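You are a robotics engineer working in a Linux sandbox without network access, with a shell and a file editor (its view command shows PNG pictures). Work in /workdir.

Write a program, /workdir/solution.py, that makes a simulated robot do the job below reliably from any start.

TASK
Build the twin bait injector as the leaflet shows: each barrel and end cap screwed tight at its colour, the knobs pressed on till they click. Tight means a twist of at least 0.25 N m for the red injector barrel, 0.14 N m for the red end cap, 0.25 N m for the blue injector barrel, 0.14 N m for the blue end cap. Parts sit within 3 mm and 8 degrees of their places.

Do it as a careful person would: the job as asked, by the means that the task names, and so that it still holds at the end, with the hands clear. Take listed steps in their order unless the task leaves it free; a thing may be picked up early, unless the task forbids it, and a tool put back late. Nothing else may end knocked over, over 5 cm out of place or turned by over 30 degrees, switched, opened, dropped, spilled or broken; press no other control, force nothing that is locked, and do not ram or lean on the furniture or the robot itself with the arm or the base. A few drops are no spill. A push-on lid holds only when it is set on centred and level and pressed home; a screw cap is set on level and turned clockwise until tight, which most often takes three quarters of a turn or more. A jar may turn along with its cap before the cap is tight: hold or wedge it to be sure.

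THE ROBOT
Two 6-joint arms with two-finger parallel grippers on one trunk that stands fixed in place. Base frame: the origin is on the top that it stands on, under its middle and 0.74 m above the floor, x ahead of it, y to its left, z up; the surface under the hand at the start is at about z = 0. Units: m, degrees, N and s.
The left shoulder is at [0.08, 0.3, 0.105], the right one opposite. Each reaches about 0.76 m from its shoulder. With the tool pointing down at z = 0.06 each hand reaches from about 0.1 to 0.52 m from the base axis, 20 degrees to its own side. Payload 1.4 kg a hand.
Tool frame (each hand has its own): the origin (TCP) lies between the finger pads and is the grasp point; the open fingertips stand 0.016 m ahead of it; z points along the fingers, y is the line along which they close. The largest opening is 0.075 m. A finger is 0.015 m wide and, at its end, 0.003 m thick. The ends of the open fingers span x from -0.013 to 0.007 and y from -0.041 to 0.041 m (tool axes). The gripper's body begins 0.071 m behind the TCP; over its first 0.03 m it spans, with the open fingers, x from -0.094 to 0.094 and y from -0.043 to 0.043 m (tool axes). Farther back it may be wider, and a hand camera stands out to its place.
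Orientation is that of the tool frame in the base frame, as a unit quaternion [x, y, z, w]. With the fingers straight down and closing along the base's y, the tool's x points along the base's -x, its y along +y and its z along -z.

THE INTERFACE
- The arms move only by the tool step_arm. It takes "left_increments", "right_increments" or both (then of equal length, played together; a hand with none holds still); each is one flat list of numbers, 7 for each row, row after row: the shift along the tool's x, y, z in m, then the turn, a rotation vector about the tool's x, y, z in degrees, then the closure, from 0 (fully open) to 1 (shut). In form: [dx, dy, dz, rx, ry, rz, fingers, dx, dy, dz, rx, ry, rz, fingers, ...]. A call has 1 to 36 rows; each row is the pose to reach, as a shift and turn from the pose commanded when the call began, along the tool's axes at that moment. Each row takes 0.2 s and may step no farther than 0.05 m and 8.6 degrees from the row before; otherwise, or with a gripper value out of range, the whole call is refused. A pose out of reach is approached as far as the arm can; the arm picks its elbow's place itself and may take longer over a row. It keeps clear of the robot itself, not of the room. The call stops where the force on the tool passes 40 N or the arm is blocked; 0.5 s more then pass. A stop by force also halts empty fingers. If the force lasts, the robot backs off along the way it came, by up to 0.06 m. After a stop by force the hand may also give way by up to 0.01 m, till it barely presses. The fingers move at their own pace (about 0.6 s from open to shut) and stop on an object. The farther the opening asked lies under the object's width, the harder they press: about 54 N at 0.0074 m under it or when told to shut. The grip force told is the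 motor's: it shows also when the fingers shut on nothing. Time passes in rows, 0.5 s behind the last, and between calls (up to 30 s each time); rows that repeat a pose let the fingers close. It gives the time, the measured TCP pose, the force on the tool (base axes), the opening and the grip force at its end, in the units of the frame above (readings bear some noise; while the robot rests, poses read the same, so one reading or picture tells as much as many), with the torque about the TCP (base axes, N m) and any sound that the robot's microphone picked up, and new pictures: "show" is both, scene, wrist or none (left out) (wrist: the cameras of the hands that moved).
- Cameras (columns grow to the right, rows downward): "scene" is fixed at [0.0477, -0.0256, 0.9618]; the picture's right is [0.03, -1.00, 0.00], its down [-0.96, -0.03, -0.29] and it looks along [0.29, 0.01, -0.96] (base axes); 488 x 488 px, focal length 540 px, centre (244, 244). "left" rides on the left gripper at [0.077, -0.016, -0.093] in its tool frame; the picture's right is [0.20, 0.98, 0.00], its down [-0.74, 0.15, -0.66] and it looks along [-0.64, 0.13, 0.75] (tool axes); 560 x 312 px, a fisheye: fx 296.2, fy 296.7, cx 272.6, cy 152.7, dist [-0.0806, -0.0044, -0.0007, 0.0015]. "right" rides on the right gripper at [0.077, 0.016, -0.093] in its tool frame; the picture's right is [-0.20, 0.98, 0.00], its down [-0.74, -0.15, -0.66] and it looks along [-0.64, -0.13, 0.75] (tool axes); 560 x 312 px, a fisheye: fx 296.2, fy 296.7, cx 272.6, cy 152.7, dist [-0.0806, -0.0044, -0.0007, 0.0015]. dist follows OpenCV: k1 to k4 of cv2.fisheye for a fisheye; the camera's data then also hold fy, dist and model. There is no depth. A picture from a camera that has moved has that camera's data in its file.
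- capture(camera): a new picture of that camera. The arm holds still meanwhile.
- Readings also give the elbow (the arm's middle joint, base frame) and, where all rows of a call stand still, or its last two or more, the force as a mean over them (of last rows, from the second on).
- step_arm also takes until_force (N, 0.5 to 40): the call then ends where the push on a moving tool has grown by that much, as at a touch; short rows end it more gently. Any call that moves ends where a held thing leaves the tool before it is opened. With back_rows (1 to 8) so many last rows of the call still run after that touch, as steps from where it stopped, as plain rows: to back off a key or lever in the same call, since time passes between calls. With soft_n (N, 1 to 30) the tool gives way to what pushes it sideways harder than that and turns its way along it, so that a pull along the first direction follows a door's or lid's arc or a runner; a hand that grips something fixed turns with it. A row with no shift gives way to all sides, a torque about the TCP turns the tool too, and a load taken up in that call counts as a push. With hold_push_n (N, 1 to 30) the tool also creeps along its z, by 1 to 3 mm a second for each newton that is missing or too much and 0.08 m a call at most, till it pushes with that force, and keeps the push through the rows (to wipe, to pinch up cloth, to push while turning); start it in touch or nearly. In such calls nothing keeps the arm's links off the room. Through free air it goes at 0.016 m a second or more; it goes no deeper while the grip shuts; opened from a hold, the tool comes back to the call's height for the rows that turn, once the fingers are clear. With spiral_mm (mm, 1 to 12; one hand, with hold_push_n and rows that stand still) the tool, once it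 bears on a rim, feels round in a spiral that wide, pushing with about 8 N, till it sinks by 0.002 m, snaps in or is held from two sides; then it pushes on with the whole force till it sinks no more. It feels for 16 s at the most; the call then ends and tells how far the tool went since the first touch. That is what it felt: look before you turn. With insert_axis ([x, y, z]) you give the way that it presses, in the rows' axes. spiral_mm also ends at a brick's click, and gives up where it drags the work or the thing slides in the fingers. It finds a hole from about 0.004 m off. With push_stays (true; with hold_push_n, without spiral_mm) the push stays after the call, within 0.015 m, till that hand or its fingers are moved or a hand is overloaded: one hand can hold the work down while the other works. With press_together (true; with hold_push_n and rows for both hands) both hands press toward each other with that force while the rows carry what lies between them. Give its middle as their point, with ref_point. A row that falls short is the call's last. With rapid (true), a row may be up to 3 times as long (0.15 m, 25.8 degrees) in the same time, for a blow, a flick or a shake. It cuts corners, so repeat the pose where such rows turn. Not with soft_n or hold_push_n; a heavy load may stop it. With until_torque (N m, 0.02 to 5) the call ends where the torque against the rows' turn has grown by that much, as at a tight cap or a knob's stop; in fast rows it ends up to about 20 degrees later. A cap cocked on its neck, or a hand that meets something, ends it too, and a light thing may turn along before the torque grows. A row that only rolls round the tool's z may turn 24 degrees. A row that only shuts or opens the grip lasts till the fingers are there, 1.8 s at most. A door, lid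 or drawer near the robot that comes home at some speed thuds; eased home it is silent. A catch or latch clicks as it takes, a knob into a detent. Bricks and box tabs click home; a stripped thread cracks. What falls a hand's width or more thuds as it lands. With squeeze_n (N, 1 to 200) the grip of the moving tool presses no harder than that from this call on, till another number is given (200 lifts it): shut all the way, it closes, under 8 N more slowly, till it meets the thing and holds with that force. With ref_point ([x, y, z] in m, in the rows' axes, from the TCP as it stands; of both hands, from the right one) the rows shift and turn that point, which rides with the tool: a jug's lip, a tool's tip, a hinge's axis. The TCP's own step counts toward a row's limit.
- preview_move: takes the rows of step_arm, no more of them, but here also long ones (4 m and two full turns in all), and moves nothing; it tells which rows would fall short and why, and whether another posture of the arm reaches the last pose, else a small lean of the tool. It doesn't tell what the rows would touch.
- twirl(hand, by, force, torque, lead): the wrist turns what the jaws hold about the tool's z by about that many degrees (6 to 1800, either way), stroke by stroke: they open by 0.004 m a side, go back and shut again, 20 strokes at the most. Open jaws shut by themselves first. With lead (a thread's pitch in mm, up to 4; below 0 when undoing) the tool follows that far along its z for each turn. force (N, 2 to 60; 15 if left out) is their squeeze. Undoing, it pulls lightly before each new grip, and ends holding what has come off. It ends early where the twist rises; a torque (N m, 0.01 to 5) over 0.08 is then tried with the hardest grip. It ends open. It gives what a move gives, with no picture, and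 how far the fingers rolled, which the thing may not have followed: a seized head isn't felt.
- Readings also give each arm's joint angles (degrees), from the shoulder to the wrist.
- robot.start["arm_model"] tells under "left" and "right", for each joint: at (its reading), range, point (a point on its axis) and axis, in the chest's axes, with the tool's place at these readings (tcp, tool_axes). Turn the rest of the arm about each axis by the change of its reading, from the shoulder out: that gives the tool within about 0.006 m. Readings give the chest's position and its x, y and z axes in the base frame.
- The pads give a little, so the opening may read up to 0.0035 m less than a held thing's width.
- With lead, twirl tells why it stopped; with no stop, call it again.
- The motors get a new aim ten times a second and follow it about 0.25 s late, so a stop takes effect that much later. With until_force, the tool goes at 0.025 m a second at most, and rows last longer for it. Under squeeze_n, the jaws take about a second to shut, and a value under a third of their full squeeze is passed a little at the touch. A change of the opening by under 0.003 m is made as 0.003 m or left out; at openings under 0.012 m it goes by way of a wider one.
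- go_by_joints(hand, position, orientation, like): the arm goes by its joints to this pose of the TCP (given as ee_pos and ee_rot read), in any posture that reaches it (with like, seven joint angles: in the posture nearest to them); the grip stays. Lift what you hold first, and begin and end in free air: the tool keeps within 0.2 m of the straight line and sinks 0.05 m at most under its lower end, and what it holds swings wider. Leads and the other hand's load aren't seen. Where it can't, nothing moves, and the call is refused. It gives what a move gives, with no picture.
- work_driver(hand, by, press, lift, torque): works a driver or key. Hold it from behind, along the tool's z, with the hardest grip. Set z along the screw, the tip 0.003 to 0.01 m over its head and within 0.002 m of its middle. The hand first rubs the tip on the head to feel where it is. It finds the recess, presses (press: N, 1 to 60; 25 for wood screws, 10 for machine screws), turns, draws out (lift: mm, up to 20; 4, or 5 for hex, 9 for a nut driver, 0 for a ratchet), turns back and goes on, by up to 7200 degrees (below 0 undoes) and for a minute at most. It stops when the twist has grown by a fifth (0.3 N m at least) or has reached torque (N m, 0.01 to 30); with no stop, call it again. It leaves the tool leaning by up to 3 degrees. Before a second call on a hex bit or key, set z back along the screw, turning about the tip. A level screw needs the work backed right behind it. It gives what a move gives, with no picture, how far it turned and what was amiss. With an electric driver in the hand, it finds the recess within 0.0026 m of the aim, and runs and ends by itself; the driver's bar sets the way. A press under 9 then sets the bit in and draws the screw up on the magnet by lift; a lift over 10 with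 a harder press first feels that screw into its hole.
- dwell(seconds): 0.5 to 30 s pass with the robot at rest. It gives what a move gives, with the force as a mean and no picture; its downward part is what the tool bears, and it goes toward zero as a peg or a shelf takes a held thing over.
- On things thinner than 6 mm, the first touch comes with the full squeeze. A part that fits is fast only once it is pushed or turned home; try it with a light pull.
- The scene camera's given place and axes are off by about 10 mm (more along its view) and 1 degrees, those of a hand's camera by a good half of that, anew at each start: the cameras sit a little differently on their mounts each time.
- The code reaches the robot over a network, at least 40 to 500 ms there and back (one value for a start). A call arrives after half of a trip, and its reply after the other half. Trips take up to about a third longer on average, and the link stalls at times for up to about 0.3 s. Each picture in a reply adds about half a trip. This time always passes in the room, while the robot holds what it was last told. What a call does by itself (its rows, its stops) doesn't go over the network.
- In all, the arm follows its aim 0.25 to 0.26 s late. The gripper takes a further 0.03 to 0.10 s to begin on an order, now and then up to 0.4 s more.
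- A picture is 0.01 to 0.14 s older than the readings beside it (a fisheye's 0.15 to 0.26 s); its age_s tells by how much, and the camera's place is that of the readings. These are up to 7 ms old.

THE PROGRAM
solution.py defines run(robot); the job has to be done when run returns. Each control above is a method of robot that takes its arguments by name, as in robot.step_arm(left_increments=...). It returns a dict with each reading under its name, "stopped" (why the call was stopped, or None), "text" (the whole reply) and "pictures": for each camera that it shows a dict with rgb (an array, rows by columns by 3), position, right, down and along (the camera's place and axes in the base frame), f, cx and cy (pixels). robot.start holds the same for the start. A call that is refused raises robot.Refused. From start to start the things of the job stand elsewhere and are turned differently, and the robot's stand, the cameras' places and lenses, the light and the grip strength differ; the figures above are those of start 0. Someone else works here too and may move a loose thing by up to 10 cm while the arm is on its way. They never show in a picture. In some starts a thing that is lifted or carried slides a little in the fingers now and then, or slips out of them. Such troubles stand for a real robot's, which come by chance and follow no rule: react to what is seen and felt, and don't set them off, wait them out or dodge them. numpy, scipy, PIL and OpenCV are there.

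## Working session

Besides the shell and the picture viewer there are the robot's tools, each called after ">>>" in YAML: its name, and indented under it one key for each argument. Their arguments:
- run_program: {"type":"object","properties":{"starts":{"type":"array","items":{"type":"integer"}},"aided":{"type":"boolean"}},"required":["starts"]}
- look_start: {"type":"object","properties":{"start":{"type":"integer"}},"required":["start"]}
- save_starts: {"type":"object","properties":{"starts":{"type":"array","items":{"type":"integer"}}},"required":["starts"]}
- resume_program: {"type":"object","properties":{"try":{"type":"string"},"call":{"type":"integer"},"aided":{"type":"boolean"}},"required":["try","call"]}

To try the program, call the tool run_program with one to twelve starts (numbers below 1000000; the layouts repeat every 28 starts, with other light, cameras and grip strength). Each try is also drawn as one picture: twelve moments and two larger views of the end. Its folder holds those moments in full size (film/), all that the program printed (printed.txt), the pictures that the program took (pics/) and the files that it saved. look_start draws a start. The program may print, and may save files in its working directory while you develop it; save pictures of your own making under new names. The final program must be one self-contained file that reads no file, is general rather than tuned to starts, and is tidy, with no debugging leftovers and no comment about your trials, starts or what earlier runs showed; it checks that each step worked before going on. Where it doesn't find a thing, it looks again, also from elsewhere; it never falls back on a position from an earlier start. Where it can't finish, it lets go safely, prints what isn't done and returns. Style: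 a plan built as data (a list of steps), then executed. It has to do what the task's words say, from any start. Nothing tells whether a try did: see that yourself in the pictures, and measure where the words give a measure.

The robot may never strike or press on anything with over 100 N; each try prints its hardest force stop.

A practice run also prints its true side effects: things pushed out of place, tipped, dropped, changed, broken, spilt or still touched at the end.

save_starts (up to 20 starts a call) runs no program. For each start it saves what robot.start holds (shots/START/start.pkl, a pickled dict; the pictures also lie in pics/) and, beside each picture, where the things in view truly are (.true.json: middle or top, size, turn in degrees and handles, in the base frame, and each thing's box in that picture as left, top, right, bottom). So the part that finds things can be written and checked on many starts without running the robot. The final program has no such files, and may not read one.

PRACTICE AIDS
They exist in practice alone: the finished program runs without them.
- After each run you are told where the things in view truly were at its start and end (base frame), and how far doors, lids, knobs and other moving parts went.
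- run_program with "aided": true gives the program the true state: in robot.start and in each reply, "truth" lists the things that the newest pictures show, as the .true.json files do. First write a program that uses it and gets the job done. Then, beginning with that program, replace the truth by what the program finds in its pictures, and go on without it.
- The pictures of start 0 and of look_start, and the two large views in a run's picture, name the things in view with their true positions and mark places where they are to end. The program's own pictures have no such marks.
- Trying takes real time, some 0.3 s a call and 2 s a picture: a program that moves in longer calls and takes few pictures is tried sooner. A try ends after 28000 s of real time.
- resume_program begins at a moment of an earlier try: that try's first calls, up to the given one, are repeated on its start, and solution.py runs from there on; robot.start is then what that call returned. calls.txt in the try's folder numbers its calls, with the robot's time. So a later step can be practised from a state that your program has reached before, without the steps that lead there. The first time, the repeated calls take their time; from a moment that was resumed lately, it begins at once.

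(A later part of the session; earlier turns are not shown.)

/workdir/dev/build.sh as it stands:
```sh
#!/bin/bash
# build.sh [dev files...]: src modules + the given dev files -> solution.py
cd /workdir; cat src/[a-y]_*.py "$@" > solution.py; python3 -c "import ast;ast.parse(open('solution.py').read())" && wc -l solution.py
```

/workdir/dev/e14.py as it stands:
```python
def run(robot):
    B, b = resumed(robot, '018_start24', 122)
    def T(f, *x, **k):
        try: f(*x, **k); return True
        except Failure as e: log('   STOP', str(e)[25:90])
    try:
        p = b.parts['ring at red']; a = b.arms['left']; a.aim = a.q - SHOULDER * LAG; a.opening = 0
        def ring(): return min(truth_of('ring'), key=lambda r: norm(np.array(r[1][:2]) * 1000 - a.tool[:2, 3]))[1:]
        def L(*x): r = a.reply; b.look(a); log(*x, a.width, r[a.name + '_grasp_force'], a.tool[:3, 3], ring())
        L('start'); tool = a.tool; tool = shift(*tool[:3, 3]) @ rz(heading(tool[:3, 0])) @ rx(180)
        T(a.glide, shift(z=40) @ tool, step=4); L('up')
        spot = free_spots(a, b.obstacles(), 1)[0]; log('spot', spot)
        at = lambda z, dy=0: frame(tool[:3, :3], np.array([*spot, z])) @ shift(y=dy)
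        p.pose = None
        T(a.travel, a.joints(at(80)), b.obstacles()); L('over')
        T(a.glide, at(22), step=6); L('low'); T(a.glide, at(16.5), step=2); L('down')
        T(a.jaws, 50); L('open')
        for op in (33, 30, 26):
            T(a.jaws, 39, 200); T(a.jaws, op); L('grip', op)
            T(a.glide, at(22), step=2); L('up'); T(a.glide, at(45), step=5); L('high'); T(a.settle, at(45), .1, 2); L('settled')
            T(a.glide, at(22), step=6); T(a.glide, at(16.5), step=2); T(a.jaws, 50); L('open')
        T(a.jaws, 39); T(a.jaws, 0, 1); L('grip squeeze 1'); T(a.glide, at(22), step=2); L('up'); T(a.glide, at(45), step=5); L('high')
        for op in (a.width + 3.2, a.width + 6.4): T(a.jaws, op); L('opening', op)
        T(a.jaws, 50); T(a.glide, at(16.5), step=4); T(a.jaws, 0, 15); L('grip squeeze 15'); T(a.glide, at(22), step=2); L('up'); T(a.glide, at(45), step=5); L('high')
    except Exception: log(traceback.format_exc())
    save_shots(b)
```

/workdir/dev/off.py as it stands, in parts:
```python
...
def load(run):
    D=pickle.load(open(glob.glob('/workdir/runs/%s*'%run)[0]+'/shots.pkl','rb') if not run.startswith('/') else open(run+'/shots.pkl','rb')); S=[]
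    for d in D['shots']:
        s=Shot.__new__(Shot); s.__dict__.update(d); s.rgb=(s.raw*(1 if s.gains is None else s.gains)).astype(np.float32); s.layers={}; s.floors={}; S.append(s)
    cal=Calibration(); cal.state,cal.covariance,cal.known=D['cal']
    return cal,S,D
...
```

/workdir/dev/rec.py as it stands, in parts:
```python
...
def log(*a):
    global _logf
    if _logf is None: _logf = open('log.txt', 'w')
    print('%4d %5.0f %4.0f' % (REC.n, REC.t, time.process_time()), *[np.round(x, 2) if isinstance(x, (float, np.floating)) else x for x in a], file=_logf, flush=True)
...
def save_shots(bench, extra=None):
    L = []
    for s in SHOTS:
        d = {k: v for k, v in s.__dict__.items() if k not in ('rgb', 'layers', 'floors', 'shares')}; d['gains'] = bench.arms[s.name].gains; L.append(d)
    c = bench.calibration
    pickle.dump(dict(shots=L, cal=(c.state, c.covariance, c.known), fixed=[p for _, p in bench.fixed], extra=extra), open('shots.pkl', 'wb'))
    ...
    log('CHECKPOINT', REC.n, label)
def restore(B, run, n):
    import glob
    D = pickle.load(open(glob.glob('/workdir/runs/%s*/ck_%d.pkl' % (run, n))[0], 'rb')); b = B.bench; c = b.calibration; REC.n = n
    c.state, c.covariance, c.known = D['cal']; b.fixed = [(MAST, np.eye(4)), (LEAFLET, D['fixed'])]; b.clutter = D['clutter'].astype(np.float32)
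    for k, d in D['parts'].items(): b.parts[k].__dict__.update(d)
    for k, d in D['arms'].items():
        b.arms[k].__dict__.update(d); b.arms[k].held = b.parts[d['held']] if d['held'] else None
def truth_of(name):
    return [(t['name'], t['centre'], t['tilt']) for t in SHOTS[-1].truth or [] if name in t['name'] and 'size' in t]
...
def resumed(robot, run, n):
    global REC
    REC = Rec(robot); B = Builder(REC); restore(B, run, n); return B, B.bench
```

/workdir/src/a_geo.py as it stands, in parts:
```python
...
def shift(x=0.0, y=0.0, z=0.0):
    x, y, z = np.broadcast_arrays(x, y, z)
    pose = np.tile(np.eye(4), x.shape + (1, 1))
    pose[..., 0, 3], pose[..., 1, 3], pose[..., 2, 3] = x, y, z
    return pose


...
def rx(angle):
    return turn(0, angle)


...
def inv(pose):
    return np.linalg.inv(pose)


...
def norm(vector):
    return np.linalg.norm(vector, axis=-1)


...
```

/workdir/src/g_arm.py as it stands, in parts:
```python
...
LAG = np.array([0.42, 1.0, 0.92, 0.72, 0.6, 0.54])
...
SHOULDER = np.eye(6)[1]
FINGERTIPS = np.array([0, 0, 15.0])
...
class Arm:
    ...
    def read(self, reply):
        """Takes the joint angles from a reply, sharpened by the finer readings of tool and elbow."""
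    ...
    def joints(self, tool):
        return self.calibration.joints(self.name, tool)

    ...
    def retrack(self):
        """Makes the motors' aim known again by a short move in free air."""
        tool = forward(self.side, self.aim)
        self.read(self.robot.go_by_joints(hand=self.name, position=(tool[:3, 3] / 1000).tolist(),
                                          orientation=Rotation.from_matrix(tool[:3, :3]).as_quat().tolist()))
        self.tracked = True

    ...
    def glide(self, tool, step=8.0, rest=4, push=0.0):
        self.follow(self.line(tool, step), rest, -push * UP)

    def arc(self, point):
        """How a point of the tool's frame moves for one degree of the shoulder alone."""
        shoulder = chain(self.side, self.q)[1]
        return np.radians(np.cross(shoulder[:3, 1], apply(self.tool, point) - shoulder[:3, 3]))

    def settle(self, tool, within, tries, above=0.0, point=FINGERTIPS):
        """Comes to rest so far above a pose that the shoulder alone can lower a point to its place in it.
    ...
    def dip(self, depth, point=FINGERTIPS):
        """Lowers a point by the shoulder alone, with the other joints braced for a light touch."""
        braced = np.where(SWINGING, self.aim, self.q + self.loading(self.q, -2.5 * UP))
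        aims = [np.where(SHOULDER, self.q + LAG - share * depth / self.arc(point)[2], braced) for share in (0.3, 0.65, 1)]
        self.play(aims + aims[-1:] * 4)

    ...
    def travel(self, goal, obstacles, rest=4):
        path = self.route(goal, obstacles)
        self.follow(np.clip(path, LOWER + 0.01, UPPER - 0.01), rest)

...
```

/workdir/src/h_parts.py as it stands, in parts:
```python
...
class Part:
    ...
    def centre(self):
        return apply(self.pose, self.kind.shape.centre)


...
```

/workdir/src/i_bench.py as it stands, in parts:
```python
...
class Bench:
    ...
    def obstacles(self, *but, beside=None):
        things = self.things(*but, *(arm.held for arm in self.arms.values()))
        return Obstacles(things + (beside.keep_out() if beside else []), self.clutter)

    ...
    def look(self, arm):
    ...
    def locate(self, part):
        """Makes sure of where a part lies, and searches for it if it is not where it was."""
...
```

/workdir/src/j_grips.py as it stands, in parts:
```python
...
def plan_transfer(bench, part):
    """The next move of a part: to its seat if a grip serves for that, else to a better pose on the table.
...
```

```bash
cd /workdir; python3 - <<'E'
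s=open('dev/rec.py').read()
s=s.replace("restore(B, run, n); return B, B.bench","restore(B, run, n)\n    for a in B.bench.arms.values(): a.read(robot.start)\n    return B, B.bench")
s+='''def T(f, *x, **k):
    try: f(*x, **k); return True
    except Failure as e: log('   STOP', str(e)[-75:] if 'stopped' not in str(e) else str(e)[25:90])
'''
open('dev/rec.py','w').write(s)
s=open('dev/e14.py').read()
s=s.replace("""    def T(f, *x, **k):
        try: f(*x, **k); return True
        except Failure as e: log('   STOP', str(e)[25:90])
""","")
s=s.replace("L('up')\n        spot","L('up'); a.retrack(); L('retracked')\n        spot")
s=s.replace("T(a.glide, at(16.5), step=2); L('down')","T(a.glide, at(16), step=2); L('down')").replace("at(16.5)","at(16)")
open('dev/e14.py','w').write(s)
E
dev/build.sh dev/rec.py dev/e14.py
```

```text
2072 solution.py
```

>>> resume_program:
  try: "024_start24"
  call: 147
  aided: true

```text
start 24: the program ran to its end; ended at 466 s after 74 calls; force stops 0; side effects: twin seal red is still touched; picture: runs/028_start24/film.png
truly, at the start (base frame, m): blending block middle [0.288, 0.044, 0.024], turned -152.0 degrees; nozzle insert middle [0.24, 0.371, 0.01], turned -84.0 degrees; seal ring middle [0.274, 0.301, 0.023], turned -90.0 degrees; plunger rod middle [0.397, 0.225, 0.067], turned -90.0 degrees; barrel brace middle [0.217, 0.264, 0.024], turned -90.0 degrees; nozzle insert middle [0.31, -0.145, 0.01], turned 46.0 degrees; seal ring middle [0.236, -0.294, 0.023], turned -86.0 degrees; plunger rod middle [0.354, -0.21, 0.067], turned -86.0 degrees; link bar middle [0.177, -0.259, 0.024], turned -86.0 degrees; red injector barrel middle [0.397, 0.301, 0.055], turned -90.0 degrees; red end cap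 middle [0.313, 0.367, 0.008], turned 126.0 degrees; push knob middle [0.342, 0.266, 0.023], turned 98.0 degrees; blue injector barrel middle [0.38, -0.304, 0.031], turned -167.0 degrees; blue end cap middle [0.312, -0.34, 0.015], turned -160.0 degrees; push knob middle [0.249, -0.124, 0.012], turned 174.0 degrees; injector parts board middle [0.309, 0.263, 0.012], turned -90.0 degrees
truly, at the end (base frame, m): blending block middle [0.229, 0.026, 0.024], turned -90.0 degrees; nozzle insert middle [0.228, 0.061, 0.048], turned 119.0 degrees; seal ring middle [0.344, 0.115, 0.027], turned -78.0 degrees; plunger rod middle [0.397, 0.225, 0.067], turned -90.0 degrees; barrel brace middle [0.217, 0.263, 0.024], turned -90.0 degrees; nozzle insert middle [0.228, -0.007, 0.048], turned 60.0 degrees; seal ring middle [0.236, -0.294, 0.023], turned -86.0 degrees; plunger rod middle [0.354, -0.21, 0.067], turned -86.0 degrees; link bar middle [0.177, -0.259, 0.024], turned -86.0 degrees; red injector barrel middle [0.397, 0.301, 0.055], turned -90.0 degrees; red end cap middle [0.313, 0.367, 0.008], turned 126.0 degrees; push knob middle [0.342, 0.266, 0.023], turned 98.0 degrees; blue injector barrel middle [0.38, -0.304, 0.031], turned -167.0 degrees; blue end cap middle [0.312, -0.34, 0.015], turned -160.0 degrees; push knob middle [0.249, -0.124, 0.012], turned 174.0 degrees; injector parts board middle [0.309, 0.263, 0.012], turned -90.0 degrees
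```

```bash
cd /workdir; grep -v "look\|settle \[" runs/028*/log.txt
```

```text
 123   344    2 start 22.0 2.6 [273.96 301.74  46.19] ([0.276, 0.302, 0.03], 1)
 125   349    2 up 22.0 2.2 [272.47 301.56  85.85] ([0.274, 0.302, 0.069], 2)
 127   350    3 retracked 22.0 2.1 [272.76 301.54  85.96] ([0.274, 0.302, 0.07], 2)
 127   350    3 spot [346. 114.]
 129   354    3 over 22.0 2.4 [343.46 113.16  79.35] ([0.346, 0.114, 0.063], 1)
 131   359    3 low 22.0 2.2 [344.27 113.81  21.15] ([0.347, 0.115, 0.005], 2)
 133   361    3 down 22.0 2.0 [343.73 113.86  18.41] ([0.346, 0.115, 0.002], 1)
 135   363    3 open 50.2 0.0 [344.32 114.11  17.13] ([0.346, 0.115, 0.002], 0)
 138   367    4 grip 33 33.4 0.1 [344.21 109.54  17.21] ([0.345, 0.11, 0.002], 0)
 140   370    4 up 32.7 0.1 [344.75 112.66  21.62] ([0.345, 0.113, 0.002], 0)
 142   373    4 high 32.7 0.0 [345.02 114.84  41.98] ([0.345, 0.113, 0.002], 0)
 145   380    4 settled 32.7 0.1 [346.99 113.08  46.16] ([0.345, 0.113, 0.002], 0)
 149   388    4 open 50.5 0.1 [343.51 114.89  21.95] ([0.345, 0.113, 0.002], 0)
 152   391    4 grip 30 30.4 0.1 [343.83 115.23  21.83] ([0.345, 0.113, 0.002], 0)
 154   394    4 up 30.4 0.0 [347.05 114.05  22.24] ([0.345, 0.113, 0.002], 0)
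 156   397    5 high 30.4 0.0 [344.71 115.21  41.39] ([0.345, 0.113, 0.002], 0)
 159   404    5 settled 30.4 0.2 [346.4  114.28  45.23] ([0.345, 0.113, 0.002], 0)
 163   412    5 open 50.5 0.1 [345.31 115.6   21.66] ([0.345, 0.112, 0.002], 0)
 166   415    5 grip 26 26.2 0.0 [345.48 115.59  21.66] ([0.345, 0.112, 0.002], 0)
 168   417    5 up 26.2 0.1 [345.73 114.31  23.57] ([0.345, 0.112, 0.002], 0)
 170   420    5 high 26.2 0.0 [346.24 115.05  41.35] ([0.345, 0.112, 0.002], 0)
 173   427    5 settled 26.2 0.1 [346.4  113.99  45.99] ([0.345, 0.112, 0.002], 0)
 177   435    6 open 50.5 0.0 [343.58 113.69  21.75] ([0.345, 0.112, 0.002], 0)
 180   441    6 grip squeeze 1 0.0 0.0 [343.88 114.12  21.73] ([0.345, 0.112, 0.002], 0)
 182   443    6 up 0.0 0.8 [344.96 112.9   22.29] ([0.345, 0.112, 0.002], 0)
 184   446    6 high 0.0 0.9 [344.89 113.66  41.62] ([0.345, 0.112, 0.002], 0)
 186   449    6 opening 3.2 3.4 0.1 [345.2  113.52  41.92] ([0.345, 0.112, 0.002], 0)
 188   451    6 opening 6.4 6.1 0.0 [346.24 113.46  44.24] ([0.345, 0.112, 0.002], 0)
 192   460    6 grip squeeze 15 17.1 10.4 [345.03 113.24  17.06] ([0.345, 0.115, 0.002], 0)
 194   463    7 up 17.1 9.7 [345.35 113.76  20.59] ([0.345, 0.115, 0.006], 0)
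 196   466    7 high 17.1 9.4 [344.85 113.75  41.79] ([0.344, 0.115, 0.027], 0)
```

```bash
cd /workdir; cat > dev/e15.py <<'E'
def run(robot):
    B, b = resumed(robot, '018_start24', 122)
    try:
      for name, variants in (('ring at red', [(2, 0, 'sh'), (3, 0, 'sh'), (2, 0, 'gl'), (3, 0, 'gl'), (5, 0, 'sh'), (5, 0, 'gl')]),
                             ('ring at blue', [(2, 0, 'gl'), (9, 1, 'sh'), (9, 1, 'gl'), (2, 0, 'sh'), (4, 1, 'gl'), (4, 1, 'sh')])):
        p = b.parts[name]; b.locate(p); t = plan_transfer(b, p); a = t.arm; tool = t.start @ inv(t.grip); a.opening = t.opening
        def ring():
            r = min(truth_of('ring'), key=lambda r: norm(np.array(r[1][:2]) * 1000 - p.centre[:2])); return np.array(r[1]) * 1000 - home, r[2]
        def L(*x): r = a.reply; b.look(a); log(*x, a.width, r[a.name + '_grasp_force'], (a.tool - tool)[:3, 3].round(1), *ring())
        a.travel(a.joints(shift(z=35) @ tool), b.obstacles()); b.look(a); home = 0; home = ring()[0]
        for sq, z0, how in variants:
            a.glide(shift(z=6) @ tool, rest=0)
            a.settle(shift(z=z0) @ tool, .6, 5); T(a.jaws, 0, sq); L('GRIP', sq, z0, how); start = a.tool
            for k in range(4):
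                if how == 'sh': T(a.play, [a.q - SHOULDER * (LAG + (4 if k == 0 else 2) / abs(a.arc(FINGERTIPS)[2]))] * 5)
                else: T(a.glide, shift(z=4.5 + 2 * k) @ start, step=8)
                if a.width < 33: T(a.jaws, 0)
                L('  up')
                if a.width < 33: break
            T(a.glide, shift(z=20) @ tool, step=3); L('  high')
            if ring()[0][2] > 8:
                T(a.settle, shift(z=16 - ring()[0][2] + (a.tool - tool)[2, 3] - 10) @ tool, .5, 4); L('  back'); T(a.jaws, 38)
            T(a.jaws, t.opening); T(a.glide, shift(z=20) @ tool, step=5); L('  released')
            if norm(ring()[0]) > 6: break
        T(a.rise, 120)
    except Exception: log(traceback.format_exc())
    save_shots(b)
E
dev/build.sh dev/rec.py dev/e15.py
```

```text
2076 solution.py
```

>>> resume_program:
  try: "018_start24"
  call: 122
  aided: true

```text
start 24: the program ran to its end; ended at 441 s after 77 calls; force stops 0; side effects: none; picture: runs/029_start24/film.png
truly, at the start (base frame, m): blending block middle [0.288, 0.044, 0.024], turned -152.0 degrees; nozzle insert middle [0.24, 0.371, 0.01], turned -84.0 degrees; seal ring middle [0.274, 0.301, 0.023], turned -90.0 degrees; plunger rod middle [0.397, 0.225, 0.067], turned -90.0 degrees; barrel brace middle [0.217, 0.264, 0.024], turned -90.0 degrees; nozzle insert middle [0.31, -0.145, 0.01], turned 46.0 degrees; seal ring middle [0.236, -0.294, 0.023], turned -86.0 degrees; plunger rod middle [0.354, -0.21, 0.067], turned -86.0 degrees; link bar middle [0.177, -0.259, 0.024], turned -86.0 degrees; red injector barrel middle [0.397, 0.301, 0.055], turned -90.0 degrees; red end cap middle [0.313, 0.367, 0.008], turned 126.0 degrees; push knob middle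 [0.342, 0.266, 0.023], turned 98.0 degrees; blue injector barrel middle [0.38, -0.304, 0.031], turned -167.0 degrees; blue end cap middle [0.312, -0.34, 0.015], turned -160.0 degrees; push knob middle [0.249, -0.124, 0.012], turned 174.0 degrees; injector parts board middle [0.309, 0.263, 0.012], turned -90.0 degrees
truly, at the end (base frame, m): blending block middle [0.229, 0.026, 0.024], turned -90.0 degrees; nozzle insert middle [0.228, 0.061, 0.048], turned 119.0 degrees; seal ring middle [0.281, 0.302, 0.023], turned -70.0 degrees; plunger rod middle [0.397, 0.224, 0.067], turned -90.0 degrees; barrel brace middle [0.217, 0.262, 0.024], turned -90.0 degrees; nozzle insert middle [0.228, -0.007, 0.048], turned 60.0 degrees; seal ring middle [0.243, -0.281, 0.021], turned -102.0 degrees; plunger rod middle [0.354, -0.21, 0.067], turned -86.0 degrees; link bar middle [0.177, -0.259, 0.024], turned -86.0 degrees; red injector barrel middle [0.397, 0.3, 0.055], turned -90.0 degrees; red end cap middle [0.313, 0.367, 0.008], turned 126.0 degrees; push knob middle [0.342, 0.265, 0.023], turned 99.0 degrees; blue injector barrel middle [0.38, -0.303, 0.031], turned -167.0 degrees; blue end cap middle [0.312, -0.34, 0.015], turned -160.0 degrees; push knob middle [0.249, -0.124, 0.012], turned 174.0 degrees; injector parts board middle [0.268, -0.253, 0.012], turned -86.0 degrees
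```

```bash
cd /workdir; grep -v "look\|settle \[" runs/029*/log.txt | cut -c16-
```

```text
 inspect ring at red 2 0.82 0 [269.79 301.44  21.38] 0.27 28.82
 GRIP 2 0 sh 35.3 5.9 [0.9 0.4 0.5] [0. 1. 0.] 0
   up 35.3 6.0 [2.2 0.2 4. ] [1. 1. 1.] 2
   up 35.3 7.6 [2.6 0.2 7. ] [1. 1. 0.] 1
   up 35.3 6.4 [2.2 0.4 8.5] [1. 1. 2.] 7
   up 35.3 6.1 [2.  0.5 9.4] [1. 1. 3.] 10
    STOP  stopped in row 1 (left hand): the held thing left the tool; the 
   high 24.3 0.1 [ 2.3  0.2 10.5] [1. 1. 0.] 0
   released 52.4 0.1 [-1.5  0.4 18.1] [1. 1. 0.] 0
 GRIP 3 0 sh 35.3 7.0 [ 0.2 -0.5 -0.7] [1. 0. 0.] 0
   up 34.6 9.5 [ 1.1 -0.4  4. ] [2. 0. 1.] 4
   up 35.3 7.7 [ 2.4 -0.5  6.5] [3. 0. 2.] 7
    STOP  stopped in row 4 (left hand): the held thing left the tool; the 
   up 8.7 1.1 [ 2.8  6.5 10.4] [ 5. -3.  1.] 12
   high 0.0 46.3 [-1.8  1.1 16.9] [7. 1. 0.] 21
   released 52.1 0.1 [-0.9  0.4 17.8] [7. 1. 0.] 21
 inspect ring at blue 2 0.81 0 [ 231.35 -296.32   20.48] 0.47 73.21
 GRIP 2 0 gl 34.6 6.8 [-2.2  2.8  0.8] [1. 2. 0.] 1
   up 34.2 7.3 [-6.9  7.2  6.9] [-2.  5.  2.] 8
   up 34.2 6.6 [-6.1  6.   6.5] [-2.  5.  1.] 8
    STOP : stopped in row 5 (right hand): the held thing left the tool; th
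   up 6.8 2.1 [-3.3  5.7 10.5] [ 1. 19. -2.] 26
   high 6.8 2.0 [-0.3  0.5 21. ] [ 5. 14.  9.] 26
   back 6.8 2.0 [ 0.5 -0.1 18. ] [ 6. 13.  6.] 27
   released 51.7 0.1 [ 0.3 -0.3 21.6] [ 7. 13. -2.] 26
```

```bash
cd /workdir; python3 - <<'E'
import pickle, numpy as np, cv2
D=pickle.load(open('runs/029_start24/shots.pkl','rb'))
S=D['shots']; print(len(S), [(s['n'],s['name']) for s in S])
T=[]
for s in S[3:15]:
    im=s['raw']; c=im[80:230,190:370]
    c=cv2.resize(c,None,fx=2.2,fy=2.2,interpolation=cv2.INTER_CUBIC); cv2.putText(c,str(s['n']),(5,20),0,.6,(255,255,255),2); T.append(c)
M=np.vstack([np.hstack(T[i:i+4]) for i in (0,4,8)])
cv2.imwrite('v/a.png',M[...,::-1])
E
```

```text
26 [(125, 'left'), (127, 'left'), (129, 'left'), (135, 'left'), (137, 'left'), (139, 'left'), (141, 'left'), (143, 'left'), (145, 'left'), (148, 'left'), (152, 'left'), (154, 'left'), (156, 'left'), (159, 'left'), (161, 'left'), (164, 'left'), (168, 'right'), (170, 'right'), (172, 'right'), (180, 'right'), (182, 'right'), (184, 'right'), (187, 'right'), (189, 'right'), (194, 'right'), (198, 'right')]
```

View /workdir/v/a.png

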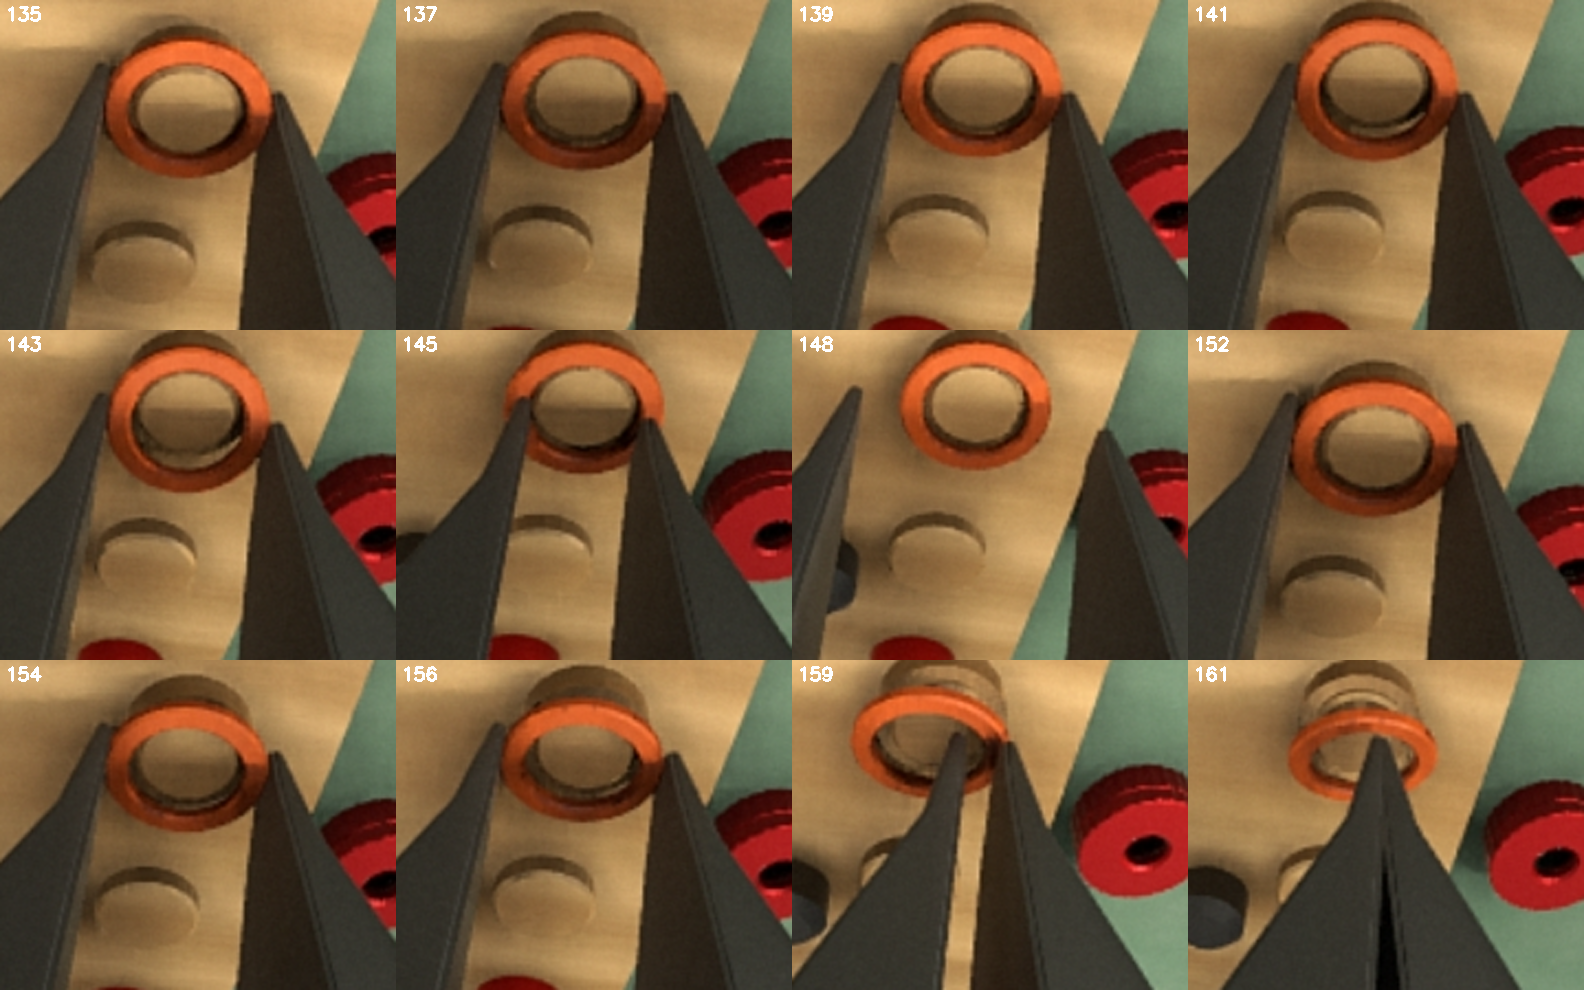

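```bash
cd /workdir; cat > dev/e16.py <<'E'
def run(robot):
    B, b = resumed(robot, '018_start24', 122)
    try:
      for name, variants in (('ring at red', [(5.5, 200, 0), (0, 5, 0), (5.5, 200, 12), (0, 5, 12)]),
                             ('ring at blue', [(0, 5, 0), (5.5, 200, 0), (0, 5, 12), (5.5, 200, 12)])):
        p = b.parts[name]; b.locate(p); t = plan_transfer(b, p); a = t.arm; mid = t.start @ inv(t.grip); a.opening = 14
        def ring():
            r = min(truth_of('ring'), key=lambda r: norm(np.array(r[1][:2]) * 1000 - p.centre[:2])); return np.array(r[1]) * 1000 - home, r[2]
        def L(*x): r = a.reply; b.look(a); log(*x, a.width, r[a.name + '_grasp_force'], (a.tool - tool)[:3, 3].round(1), *ring())
        a.travel(a.joints(shift(z=35) @ mid), b.obstacles()); b.look(a); home = 0; home = ring()[0]
        for op, sq, lean in variants:
            tool = shift(z=24 + 15.7 - mid[2, 3]) @ mid @ shift(y=14.7, z=15.7) @ rx(lean) @ shift(z=-15.7)
            a.glide(shift(z=8) @ tool, rest=0)
            a.settle(tool, .6, 5, 3); a.dip(4.2); L('DOWN', op, sq, lean); T(a.jaws, op, sq); L('  grip'); start = a.tool
            T(a.play, [a.q - SHOULDER * (LAG + 4 / abs(a.arc(FINGERTIPS)[2]))] * 5); L('  up')
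            T(a.glide, shift(z=20) @ tool, step=3); L('  high')
            if ring()[0][2] > 8:
                T(a.settle, shift(z=3.5) @ tool, .5, 4); L('  back')
            T(a.jaws, 14); T(a.glide, shift(z=20) @ tool, step=5); L('  released')
            if norm(ring()[0]) > 4: break
        T(a.rise, 120)
    except Exception: log(traceback.format_exc())
    save_shots(b)
E
dev/build.sh dev/rec.py dev/e16.py
```

```text
2072 solution.py
```

>>> resume_program:
  try: "018_start24"
  call: 122
  aided: true

```text
start 24: the program ran to its end; ended at 461 s after 83 calls; force stops 0; side effects: none; picture: runs/030_start24/film.png
truly, at the start (base frame, m): blending block middle [0.288, 0.044, 0.024], turned -152.0 degrees; nozzle insert middle [0.24, 0.371, 0.01], turned -84.0 degrees; seal ring middle [0.274, 0.301, 0.023], turned -90.0 degrees; plunger rod middle [0.397, 0.225, 0.067], turned -90.0 degrees; barrel brace middle [0.217, 0.264, 0.024], turned -90.0 degrees; nozzle insert middle [0.31, -0.145, 0.01], turned 46.0 degrees; seal ring middle [0.236, -0.294, 0.023], turned -86.0 degrees; plunger rod middle [0.354, -0.21, 0.067], turned -86.0 degrees; link bar middle [0.177, -0.259, 0.024], turned -86.0 degrees; red injector barrel middle [0.397, 0.301, 0.055], turned -90.0 degrees; red end cap middle [0.313, 0.367, 0.008], turned 126.0 degrees; push knob middle [0.342, 0.266, 0.023], turned 98.0 degrees; blue injector barrel middle [0.38, -0.304, 0.031], turned -167.0 degrees; blue end cap middle [0.312, -0.34, 0.015], turned -160.0 degrees; push knob middle [0.249, -0.124, 0.012], turned 174.0 degrees; injector parts board middle [0.309, 0.263, 0.012], turned -90.0 degrees
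truly, at the end (base frame, m): blending block middle [0.229, 0.026, 0.024], turned -90.0 degrees; nozzle insert middle [0.228, 0.061, 0.048], turned 119.0 degrees; seal ring middle [0.279, 0.306, 0.023], turned -65.0 degrees; plunger rod middle [0.398, 0.225, 0.067], turned -90.0 degrees; barrel brace middle [0.218, 0.263, 0.024], turned -90.0 degrees; nozzle insert middle [0.228, -0.007, 0.048], turned 60.0 degrees; seal ring middle [0.23, -0.288, 0.022], turned -113.0 degrees; plunger rod middle [0.354, -0.21, 0.067], turned -86.0 degrees; link bar middle [0.177, -0.259, 0.024], turned -86.0 degrees; red injector barrel middle [0.398, 0.301, 0.055], turned -90.0 degrees; red end cap middle [0.313, 0.367, 0.008], turned 126.0 degrees; push knob middle [0.343, 0.266, 0.023], turned 99.0 degrees; blue injector barrel middle [0.38, -0.304, 0.031], turned -168.0 degrees; blue end cap middle [0.312, -0.34, 0.015], turned -160.0 degrees; push knob middle [0.249, -0.124, 0.012], turned 174.0 degrees; injector parts board middle [0.268, -0.254, 0.012], turned -86.0 degrees
```

```bash
cd /workdir; grep -v "look\|settle \[" runs/030*/log.txt | cut -c16-
```

```text
 inspect ring at red 2 0.82 0 [270.23 301.47  21.26] 0.35 65.53
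 DOWN 5.5 200 0 13.3 0.1 [ 1.6 -0.2  1.3] [0. 0. 0.] 0
   grip 6.1 8.0 [ 1.2 -1.8  1.3] [ 1. -1.  2.] 5
   up 6.1 7.7 [ 2.2 -1.6  5.1] [ 3. -1.  5.] 4
   high 6.1 8.0 [-0.5  1.  20.2] [ 0.  1. 20.] 4
   back 6.1 8.1 [ 0.7 -0.9  4.2] [1. 0. 4.] 4
   released 14.1 0.0 [-0.9 -0.  19.8] [1. 0. 0.] 0
 DOWN 0 5 0 14.1 0.0 [ 1.  -0.1  1.3] [1. 0. 0.] 0
   grip 7.2 4.0 [ 0.9 -1.4  1.4] [ 0. -1.  1.] 3
    STOP  stopped in row 5 (left hand): the held thing left the tool; the 
   up 0.0 2.8 [-1.   0.2  5.6] [5. 5. 0.] 27
   high 0.0 3.0 [-0.5  0.1 19.9] [5. 5. 0.] 27
   released 14.1 0.1 [-0.3 -0.4 20. ] [5. 5. 0.] 27
 inspect ring at blue 2 0.82 0 [ 231.36 -296.33   20.61] 0.55 72.84
 DOWN 0 5 0 12.9 0.1 [1.5 3.4 2.1] [ 1. -1.  0.] 0
   grip 4.2 3.0 [0.4 0.7 2.3] [1. 0. 0.] 1
   up 0.0 33.7 [1.5 3.5 7.7] [1. 0. 0.] 0
   high 0.0 33.7 [-5.2  4.2 17.7] [1. 0. 0.] 0
   released 14.1 0.0 [-2.7  3.9 20.5] [1. 0. 0.] 0
 DOWN 5.5 200 0 14.1 0.4 [-4.6  2.3  1.4] [-1.  1.  0.] 0
   grip 6.1 0.1 [-5.   1.4  2. ] [-5.  8.  9.] 41
   up 6.1 0.0 [-4.2  3.   7.1] [-6.  6. -1.] 28
   high 6.1 0.1 [-4.2  2.1 18.8] [-6.  6. -1.] 28
   released 14.1 0.1 [-1.9  2.4 19.7] [-6.  6. -1.] 28
```

```bash
cd /workdir; grep -A32 "inspect ring at blue" runs/030*/log.txt | cut -c1-120; sed -n 60,175p src/a_geo.py
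```

```text
 168   386    8 inspect ring at blue 2 0.82 0 [ 231.36 -296.33   20.61] 0.55 72.84
 170   391    9   look {'right board': 1.0} [224.31  25.37 -90.02]
 172   396    9   settle [-2.99  5.06  0.12] [-0.19 -0.11 -0.33 -0.24 -0.45  0.23]
 173   399    9   settle [-2.92  5.52 -0.01] [-0.5  -0.08 -0.42 -0.39 -0.5   0.5 ]
 174   402    9   settle [-0.78  4.11  0.11] [-0.5  -0.22 -0.35 -0.5  -0.5   0.5 ]
 175   406    9   settle [-1.17  3.24  0.16] [-0.5  -0.28 -0.33 -0.5  -0.5   0.5 ]
 176   409    9   settle [0.19 3.85 0.27] [-0.5  -0.44 -0.22 -0.5  -0.5   0.5 ]
 178   411    9   look {'right board': 0.98} [224.31  25.38 -90.02]
 178   411    9 DOWN 0 5 0 12.9 0.1 [1.5 3.4 2.1] [ 1. -1.  0.] 0
 180   417   10   look {'right board': 0.98} [224.32  25.42 -90.02]
 180   417   10   grip 4.2 3.0 [0.4 0.7 2.3] [1. 0. 0.] 1
 182   420   10   look {'right board': 0.98} [224.32  25.46 -90.02]
 182   420   10   up 0.0 33.7 [1.5 3.5 7.7] [1. 0. 0.] 0
 184   423   10   look {'right board': 1.0} [224.31  25.45 -90.02]
 184   423   10   high 0.0 33.7 [-5.2  4.2 17.7] [1. 0. 0.] 0
 187   427   10   look {'right board': 1.0} [224.3   25.45 -90.02]
 187   427   10   released 14.1 0.0 [-2.7  3.9 20.5] [1. 0. 0.] 0
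 189   432   10   settle [-1.45  2.7   0.7 ] [-0.5  -0.5  -0.14 -0.5  -0.5   0.5 ]
 190   435   10   settle [-2.22  3.54  0.07] [-0.5  -0.38 -0.26 -0.5  -0.5   0.5 ]
 191   438   10   settle [-1.52  3.52  0.23] [-0.5  -0.37 -0.29 -0.5  -0.5   0.5 ]
 192   441   10   settle [-1.09  3.77  0.02] [-0.5  -0.34 -0.34 -0.5  -0.5   0.5 ]
 193   445   10   settle [-1.67  2.7   0.49] [-0.5  -0.31 -0.36 -0.5  -0.5   0.5 ]
 195   447   10   look {'right board': 1.0} [224.3   25.46 -90.02]
 195   447   10 DOWN 5.5 200 0 14.1 0.4 [-4.6  2.3  1.4] [-1.  1.  0.] 0
 197   449   10   look {'right board': 0.98} [224.31  25.49 -90.01]
 197   449   10   grip 6.1 0.1 [-5.   1.4  2. ] [-5.  8.  9.] 41
 199   451   10   look {'right board': 1.0} [224.31  25.5  -90.02]
 199   451   10   up 6.1 0.0 [-4.2  3.   7.1] [-6.  6. -1.] 28
 201   454   11   look {'right board': 1.0} [224.3   25.49 -90.02]
 201   454   11   high 6.1 0.1 [-4.2  2.1 18.8] [-6.  6. -1.] 28
 204   458   11   look {'right board': 1.0} [224.29  25.49 -90.02]
 204   458   11   released 14.1 0.1 [-1.9  2.4 19.7] [-6.  6. -1.] 28
    vector = np.asarray(vector, float)
    flat = vector.reshape(-1, 6)
    pose = shift(*flat[:, :3].T)
    pose[:, :3, :3] = Rotation.from_rotvec(np.radians(flat[:, 3:])).as_matrix()
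    return pose.reshape(vector.shape[:-1] + (4, 4))


def untwist(pose):
    flat = pose.reshape(-1, 4, 4)
    spin = np.degrees(Rotation.from_matrix(flat[:, :3, :3]).as_rotvec())
    return np.hstack([flat[:, :3, 3], spin]).reshape(pose.shape[:-2] + (6,))


def inv(pose):
    return np.linalg.inv(pose)


def apply(pose, points):
    points = np.asarray(points, float)
    if points.ndim == 1:
        return pose[..., :3, :3] @ points + pose[..., :3, 3]
    return points @ np.swapaxes(pose[..., :3, :3], -1, -2) + pose[..., None, :3, 3]


def norm(vector):
    return np.linalg.norm(vector, axis=-1)


def unit(vector):
    return vector / (norm(vector)[..., None] + 1e-12)


def angle_between(a, b):
    return np.degrees(np.arccos(np.clip(np.sum(unit(a) * unit(b), -1), -1, 1)))


def turning(a, b):
    """The least turn that takes one direction to another."""
    return twist([0, 0, 0, *unit(np.cross(a, b)) * angle_between(a, b)])


def about(point, spin):
    return shift(*point) @ spin @ shift(*-point)


def heading(vector):
    return np.degrees(np.arctan2(vector[..., 1], vector[..., 0]))


def wrap(angle):
    return (angle + 180) % 360 - 180


# ---------------------------------------------------------------- arm geometry

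SIDES = {"left": 1, "right": -1}
DOWN = ry(180)
LOWER = np.array([-140, -88, 2, -88, -88, -118.0])
UPPER = np.array([140, 118, 175, 88, 88, 118.0])
JOINT_AXES = (2, 1, 1, 1, 0, 2)
FLANGE_TO_TOOL = shift(-44, 0, -166.3) @ DOWN


def chain(side, q):
    """The frames of the six joints and of the tool."""
    q = np.moveaxis(np.asarray(q, float), -1, 0)
    steps = [shift(60, 300 * side, 105) @ rz(q[0]), shift(x=20) @ ry(q[1]), shift(z=264) @ ry(q[2] - 90),
             shift(245, 0, 60) @ ry(q[3] - 90), shift(z=-74) @ rx(q[4]), rz(q[5]), FLANGE_TO_TOOL]
    frames = steps[:1]
    for step in steps[1:]:
        frames.append(frames[-1] @ step)
    return frames


def forward(side, q):
    return chain(side, q)[-1]


def inverse(side, tool):
    """Joint angles for a tool pose; NaN where the arm is too short."""
    flange = tool @ inv(FLANGE_TO_TOOL)
    wrist = flange[..., :3, 3] - [60, 300 * side, 105]
    swing = heading(wrist)
    local = rz(-swing) @ flange
    pitch = np.arctan2(local[..., 0, 2], local[..., 2, 2])
    lean = -np.arcsin(np.clip(local[..., 1, 2], -1, 1))
    roll = np.arctan2(local[..., 1, 0], local[..., 1, 1])
    out = norm(wrist[..., :2]) - 20 + 74 * np.sin(pitch)
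    up = wrist[..., 2] + 74 * np.cos(pitch)
    upper, fore = 264.0, np.hypot(245, 60)
    cosine = (out ** 2 + up ** 2 - upper ** 2 - fore ** 2) / (2 * upper * fore)
    bend = np.arccos(np.where(np.abs(cosine) < 1, cosine, np.nan))
    shoulder = np.arctan2(out, up) - np.arctan2(fore * np.sin(bend), upper + fore * np.cos(bend))
    elbow = bend + np.arctan2(60, 245)
    angles = np.degrees([shoulder, elbow, pitch + np.pi - shoulder - elbow, lean, roll])
    return np.stack([swing, *angles], -1)


def joint_room(q):
    """How far the joints are from their nearest limit."""
    return np.nan_to_num(np.minimum(q - LOWER, UPPER - q), nan=-90).min(-1)


def joint_torques(side, q, point, force, torque=(0, 0, 0)):
    """What a load at a point amounts to at each joint, in N m."""
    frames = chain(side, q)
    return np.stack([np.sum((np.cross(point - f[..., :3, 3], force) / 1000 + torque) * f[..., :3, axis], -1)
                     for f, axis in zip(frames, JOINT_AXES)], -1)


def weight_torques(side, q):
    """Roughly what the arm's own weight puts on each joint, in N m."""
    frames = chain(side, q)
    masses = [(1, (0, 0, 132), 1.3), (2, (122, 0, 30), 1.0), (3, (0, 0, -74), 0.45), (5, (0, 0, -60), 0.9)]
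    return sum(joint_torques(side, q, apply(frames[link], place), -9.8 * mass * UP) * (np.arange(6) <= link)
               for link, place, mass in masses)
```

```bash
cd /workdir; cat src/f_room.py; cat dev/ed.py; sed -n 1,200p src/e_find.py | grep -n "def \|\"\"\"" ; grep -n "def \|\"\"\"" src/d_calib.py src/c_vision.py
```

```text
# ---------------------------------------------------------------- keeping clear


class Obstacles:
    """A height map of the table top, widened by each of several margins."""
    MARGINS = (0, 1, 2, 4, 7, 11, 16)

    def __init__(self, things, clutter, widened=True):
        heights = clutter.copy()
        for shape, pose in things:
            for solid in shape.solids:
                self.draw(heights, apply(pose, solid) - [*CORNER, 0])
        self.maps = [heights]
        for step in np.diff(self.MARGINS) if widened else ():
            disc = norm(np.moveaxis(np.indices((2 * step + 1,) * 2), 0, -1) - step) < step + 0.3
            self.maps.append(cv2.dilate(self.maps[-1], disc.astype(np.uint8)))

    def draw(self, heights, corners):
        low = np.clip(corners[:, :2].min(0).astype(int), 0, EXTENT - 1)
        high = np.clip(corners[:, :2].max(0).astype(int) + 2, 1, EXTENT)
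        patch = heights[low[0]:high[0], low[1]:high[1]]
        cells = np.argwhere(np.ones(patch.shape)) + low
        outline = ConvexHull(corners[:, :2]).equations
        inside = (cells @ outline[:, :2].T + outline[:, 2]).max(1) < 0.3
        roofs = np.unique(ConvexHull(corners).equations.round(4), axis=0)
        roofs = roofs[roofs[:, 2] > 0.02]
        top = (-(cells @ roofs[:, :2].T + roofs[:, 3] - 0.4) / roofs[:, 2]).min(1)
        np.maximum(patch, (np.minimum(top, corners[:, 2].max()) * inside).reshape(patch.shape), out=patch)

    def cells(self, points):
        x, y = (np.clip(points[..., axis] - CORNER[axis] + 0.5, 0, EXTENT[axis] - 1).astype(np.int32)
                for axis in (0, 1))
        return x * EXTENT[1] + y

    def height(self, points, margin=0):
        return self.maps[self.MARGINS.index(margin)].ravel()[self.cells(points)]

    def clearance(self, clouds, headroom):
        """The sideways room of each cloud of points, when lowered by the headroom; -1 where it has none."""
        cells, z = self.cells(clouds).ravel(), (clouds[..., 2] - headroom).ravel()
        room, close = np.full(len(clouds), float(self.MARGINS[-1])), np.arange(len(cells))
        for heights, less in zip(self.maps[::-1], self.MARGINS[-2::-1] + (-1,)):
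            close = close[z[close] < heights.ravel()[cells[close]]]
            room[close // clouds.shape[1]] = less
        return room


def hand_cloud(side, opening):
    jaw = FINGER_SKIN + [0, opening / 2, 0]
    return np.vstack([jaw, jaw * [1, -1, 1], BODY_SKIN[side]])


def link_cloud(side, q):
    frames = chain(side, q)
    return np.concatenate([apply(frames[link], points) for link, points in LINK_SKINS.items()], -2)
def sub(path, old, new, count=1):
    path = '/workdir/src/' + path; t = open(path).read(); assert old in t, (path, old[:60]); open(path, 'w').write(t.replace(old, new, count))
def cut(path, start, end, new):
    path = '/workdir/src/' + path; t = open(path).read(); i = t.index(start); j = t.index(end, i) if end else len(t); open(path, 'w').write(t[:i] + new + t[j:])
9:def floor_views(shots, colour, z):
10:    """For each shot, how well it sees each place at height z, and how much that looks like a colour."""
20:def floor_map(shots, colour, z):
27:def best_placement(shots, patches, allowed=True, yaws=range(0, 360, 6)):
28:    """Where a flat pattern of (colour, height, weight, outline, hole) fits best: score, x, y and yaw."""
47:def seek_block(shots, allowed):
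57:def seek_board(shots, allowed, side):
65:def seek_leaflet(shots):
76:def seek_clutter(shots, things):
77:    """A height map of whatever else covers the table."""
88:def fit_pose(shape, pose, shots, others, sigma, reaches, axes=np.eye(3), slack=0.5):
89:    """Fits a shape's edges to the shots; gives its pose and the share of its edges that was found.
92:    """
115:def refit_pose(shape, pose, shots, others, sigma, axes=np.eye(3)):
116:    """Fits a shape that should be about where it was; only if that fails does it look farther."""
src/d_calib.py:10:    """One joint estimate of the arms' errors and of where the block and the boards stand.
src/d_calib.py:14:    """
src/d_calib.py:21:    def __init__(self):
src/d_calib.py:30:    def reset(self, name, mean, sigma):
src/d_calib.py:36:    def loosen(self, name, sigma):
src/d_calib.py:39:    def set_landmark(self, name, x, y, yaw, sigma):
src/d_calib.py:43:    def pose_of(self, name):
src/d_calib.py:44:        """A landmark's x, y and yaw."""
src/d_calib.py:47:    def landmark(self, name, state=None):
src/d_calib.py:51:    def joint_error(self, name, q, strain, state):
src/d_calib.py:56:    def base(self, name, state):
src/d_calib.py:60:    def tool(self, name, q, strain=0.0, state=None):
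src/d_calib.py:61:        """Where the tool truly is at these joint readings."""
src/d_calib.py:65:    def joints(self, name, tool):
src/d_calib.py:66:        """The joint readings at which the tool truly has this pose."""
src/d_calib.py:70:    def mount(self, name, state=None):
src/d_calib.py:73:    def place(self, shot, state, wobble=np.zeros(6)):
src/d_calib.py:74:        """The tool's and the camera's pose for a shot; the wobble is what the errors leave unexplained."""
src/d_calib.py:78:    def nearby(self, state):
src/d_calib.py:79:        """The state itself, then the state with each entry nudged."""
src/d_calib.py:82:    def fit_fingers(self, shot):
src/d_calib.py:83:        """Learns the camera's mount from the outline of the dark fingers before a bright background."""
src/d_calib.py:107:    def update(self, shots, things):
src/d_calib.py:108:        """Fits the landmarks in the shots and settles the shots' poses.
src/d_calib.py:112:        """
src/d_calib.py:133:    def fit_landmarks(self, shots, pairs):
src/d_calib.py:140:        def measure(shot, name, others, reach):
src/c_vision.py:11:def ramp(value, zero, one):
src/c_vision.py:15:def sample(image, uv, smooth=cv2.INTER_LINEAR):
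src/c_vision.py:16:    """The image's values at these pixel positions."""
src/c_vision.py:24:def table_cast(rgb):
src/c_vision.py:25:    """The gains that give the table its usual green, or None if little of it shows."""
src/c_vision.py:33:    """A hand camera's picture, with the state of the arm that took it."""
src/c_vision.py:35:    def __init__(self, picture, name, aim, opening, gains):
src/c_vision.py:46:    def settle(self, tool, camera):
src/c_vision.py:49:    def project(self, points):
src/c_vision.py:50:        """Pixel positions of points given in the camera's frame."""
src/c_vision.py:58:    def pixels(self, points):
src/c_vision.py:61:    def in_frame(self, uv):
src/c_vision.py:62:        """Clear of the picture's border, its dark corners and the gripper's body."""
src/c_vision.py:65:    def layer(self, name):
src/c_vision.py:66:        """How much each pixel looks like this colour, from 0 to 1."""
src/c_vision.py:71:    def silhouette(self, things):
src/c_vision.py:81:    def without(self, mask, things):
src/c_vision.py:82:        """The mask with the things blanked out."""
src/c_vision.py:85:    def ignore(self, things=()):
src/c_vision.py:86:        """Leaves the fingers and these things out of the search for colours."""
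src/c_vision.py:92:    def likeness(self, name):
src/c_vision.py:97:        def near(wanted, width, soft):
src/c_vision.py:128:    def visible_edges(self, shape, view, others):
src/c_vision.py:129:        """The shape's edge samples in sight, and which of them border on the background."""
src/c_vision.py:149:    def edges(self, shape, view, reach, others):
src/c_vision.py:150:        """Seeks the shape's edges within reach pixels of where the view (camera from shape) puts them.
src/c_vision.py:154:        """
src/c_vision.py:186:def best_peaks(contrast, steps, reach):
src/c_vision.py:187:    """The strongest peak of each profile, nearer ones preferred, to a fraction of a step."""
src/c_vision.py:196:def robust_step(groups, prior, away, reach):
src/c_vision.py:197:    """The change of the unknowns that best fits groups of (rows, offsets), and the information on them.
src/c_vision.py:200:    """
```

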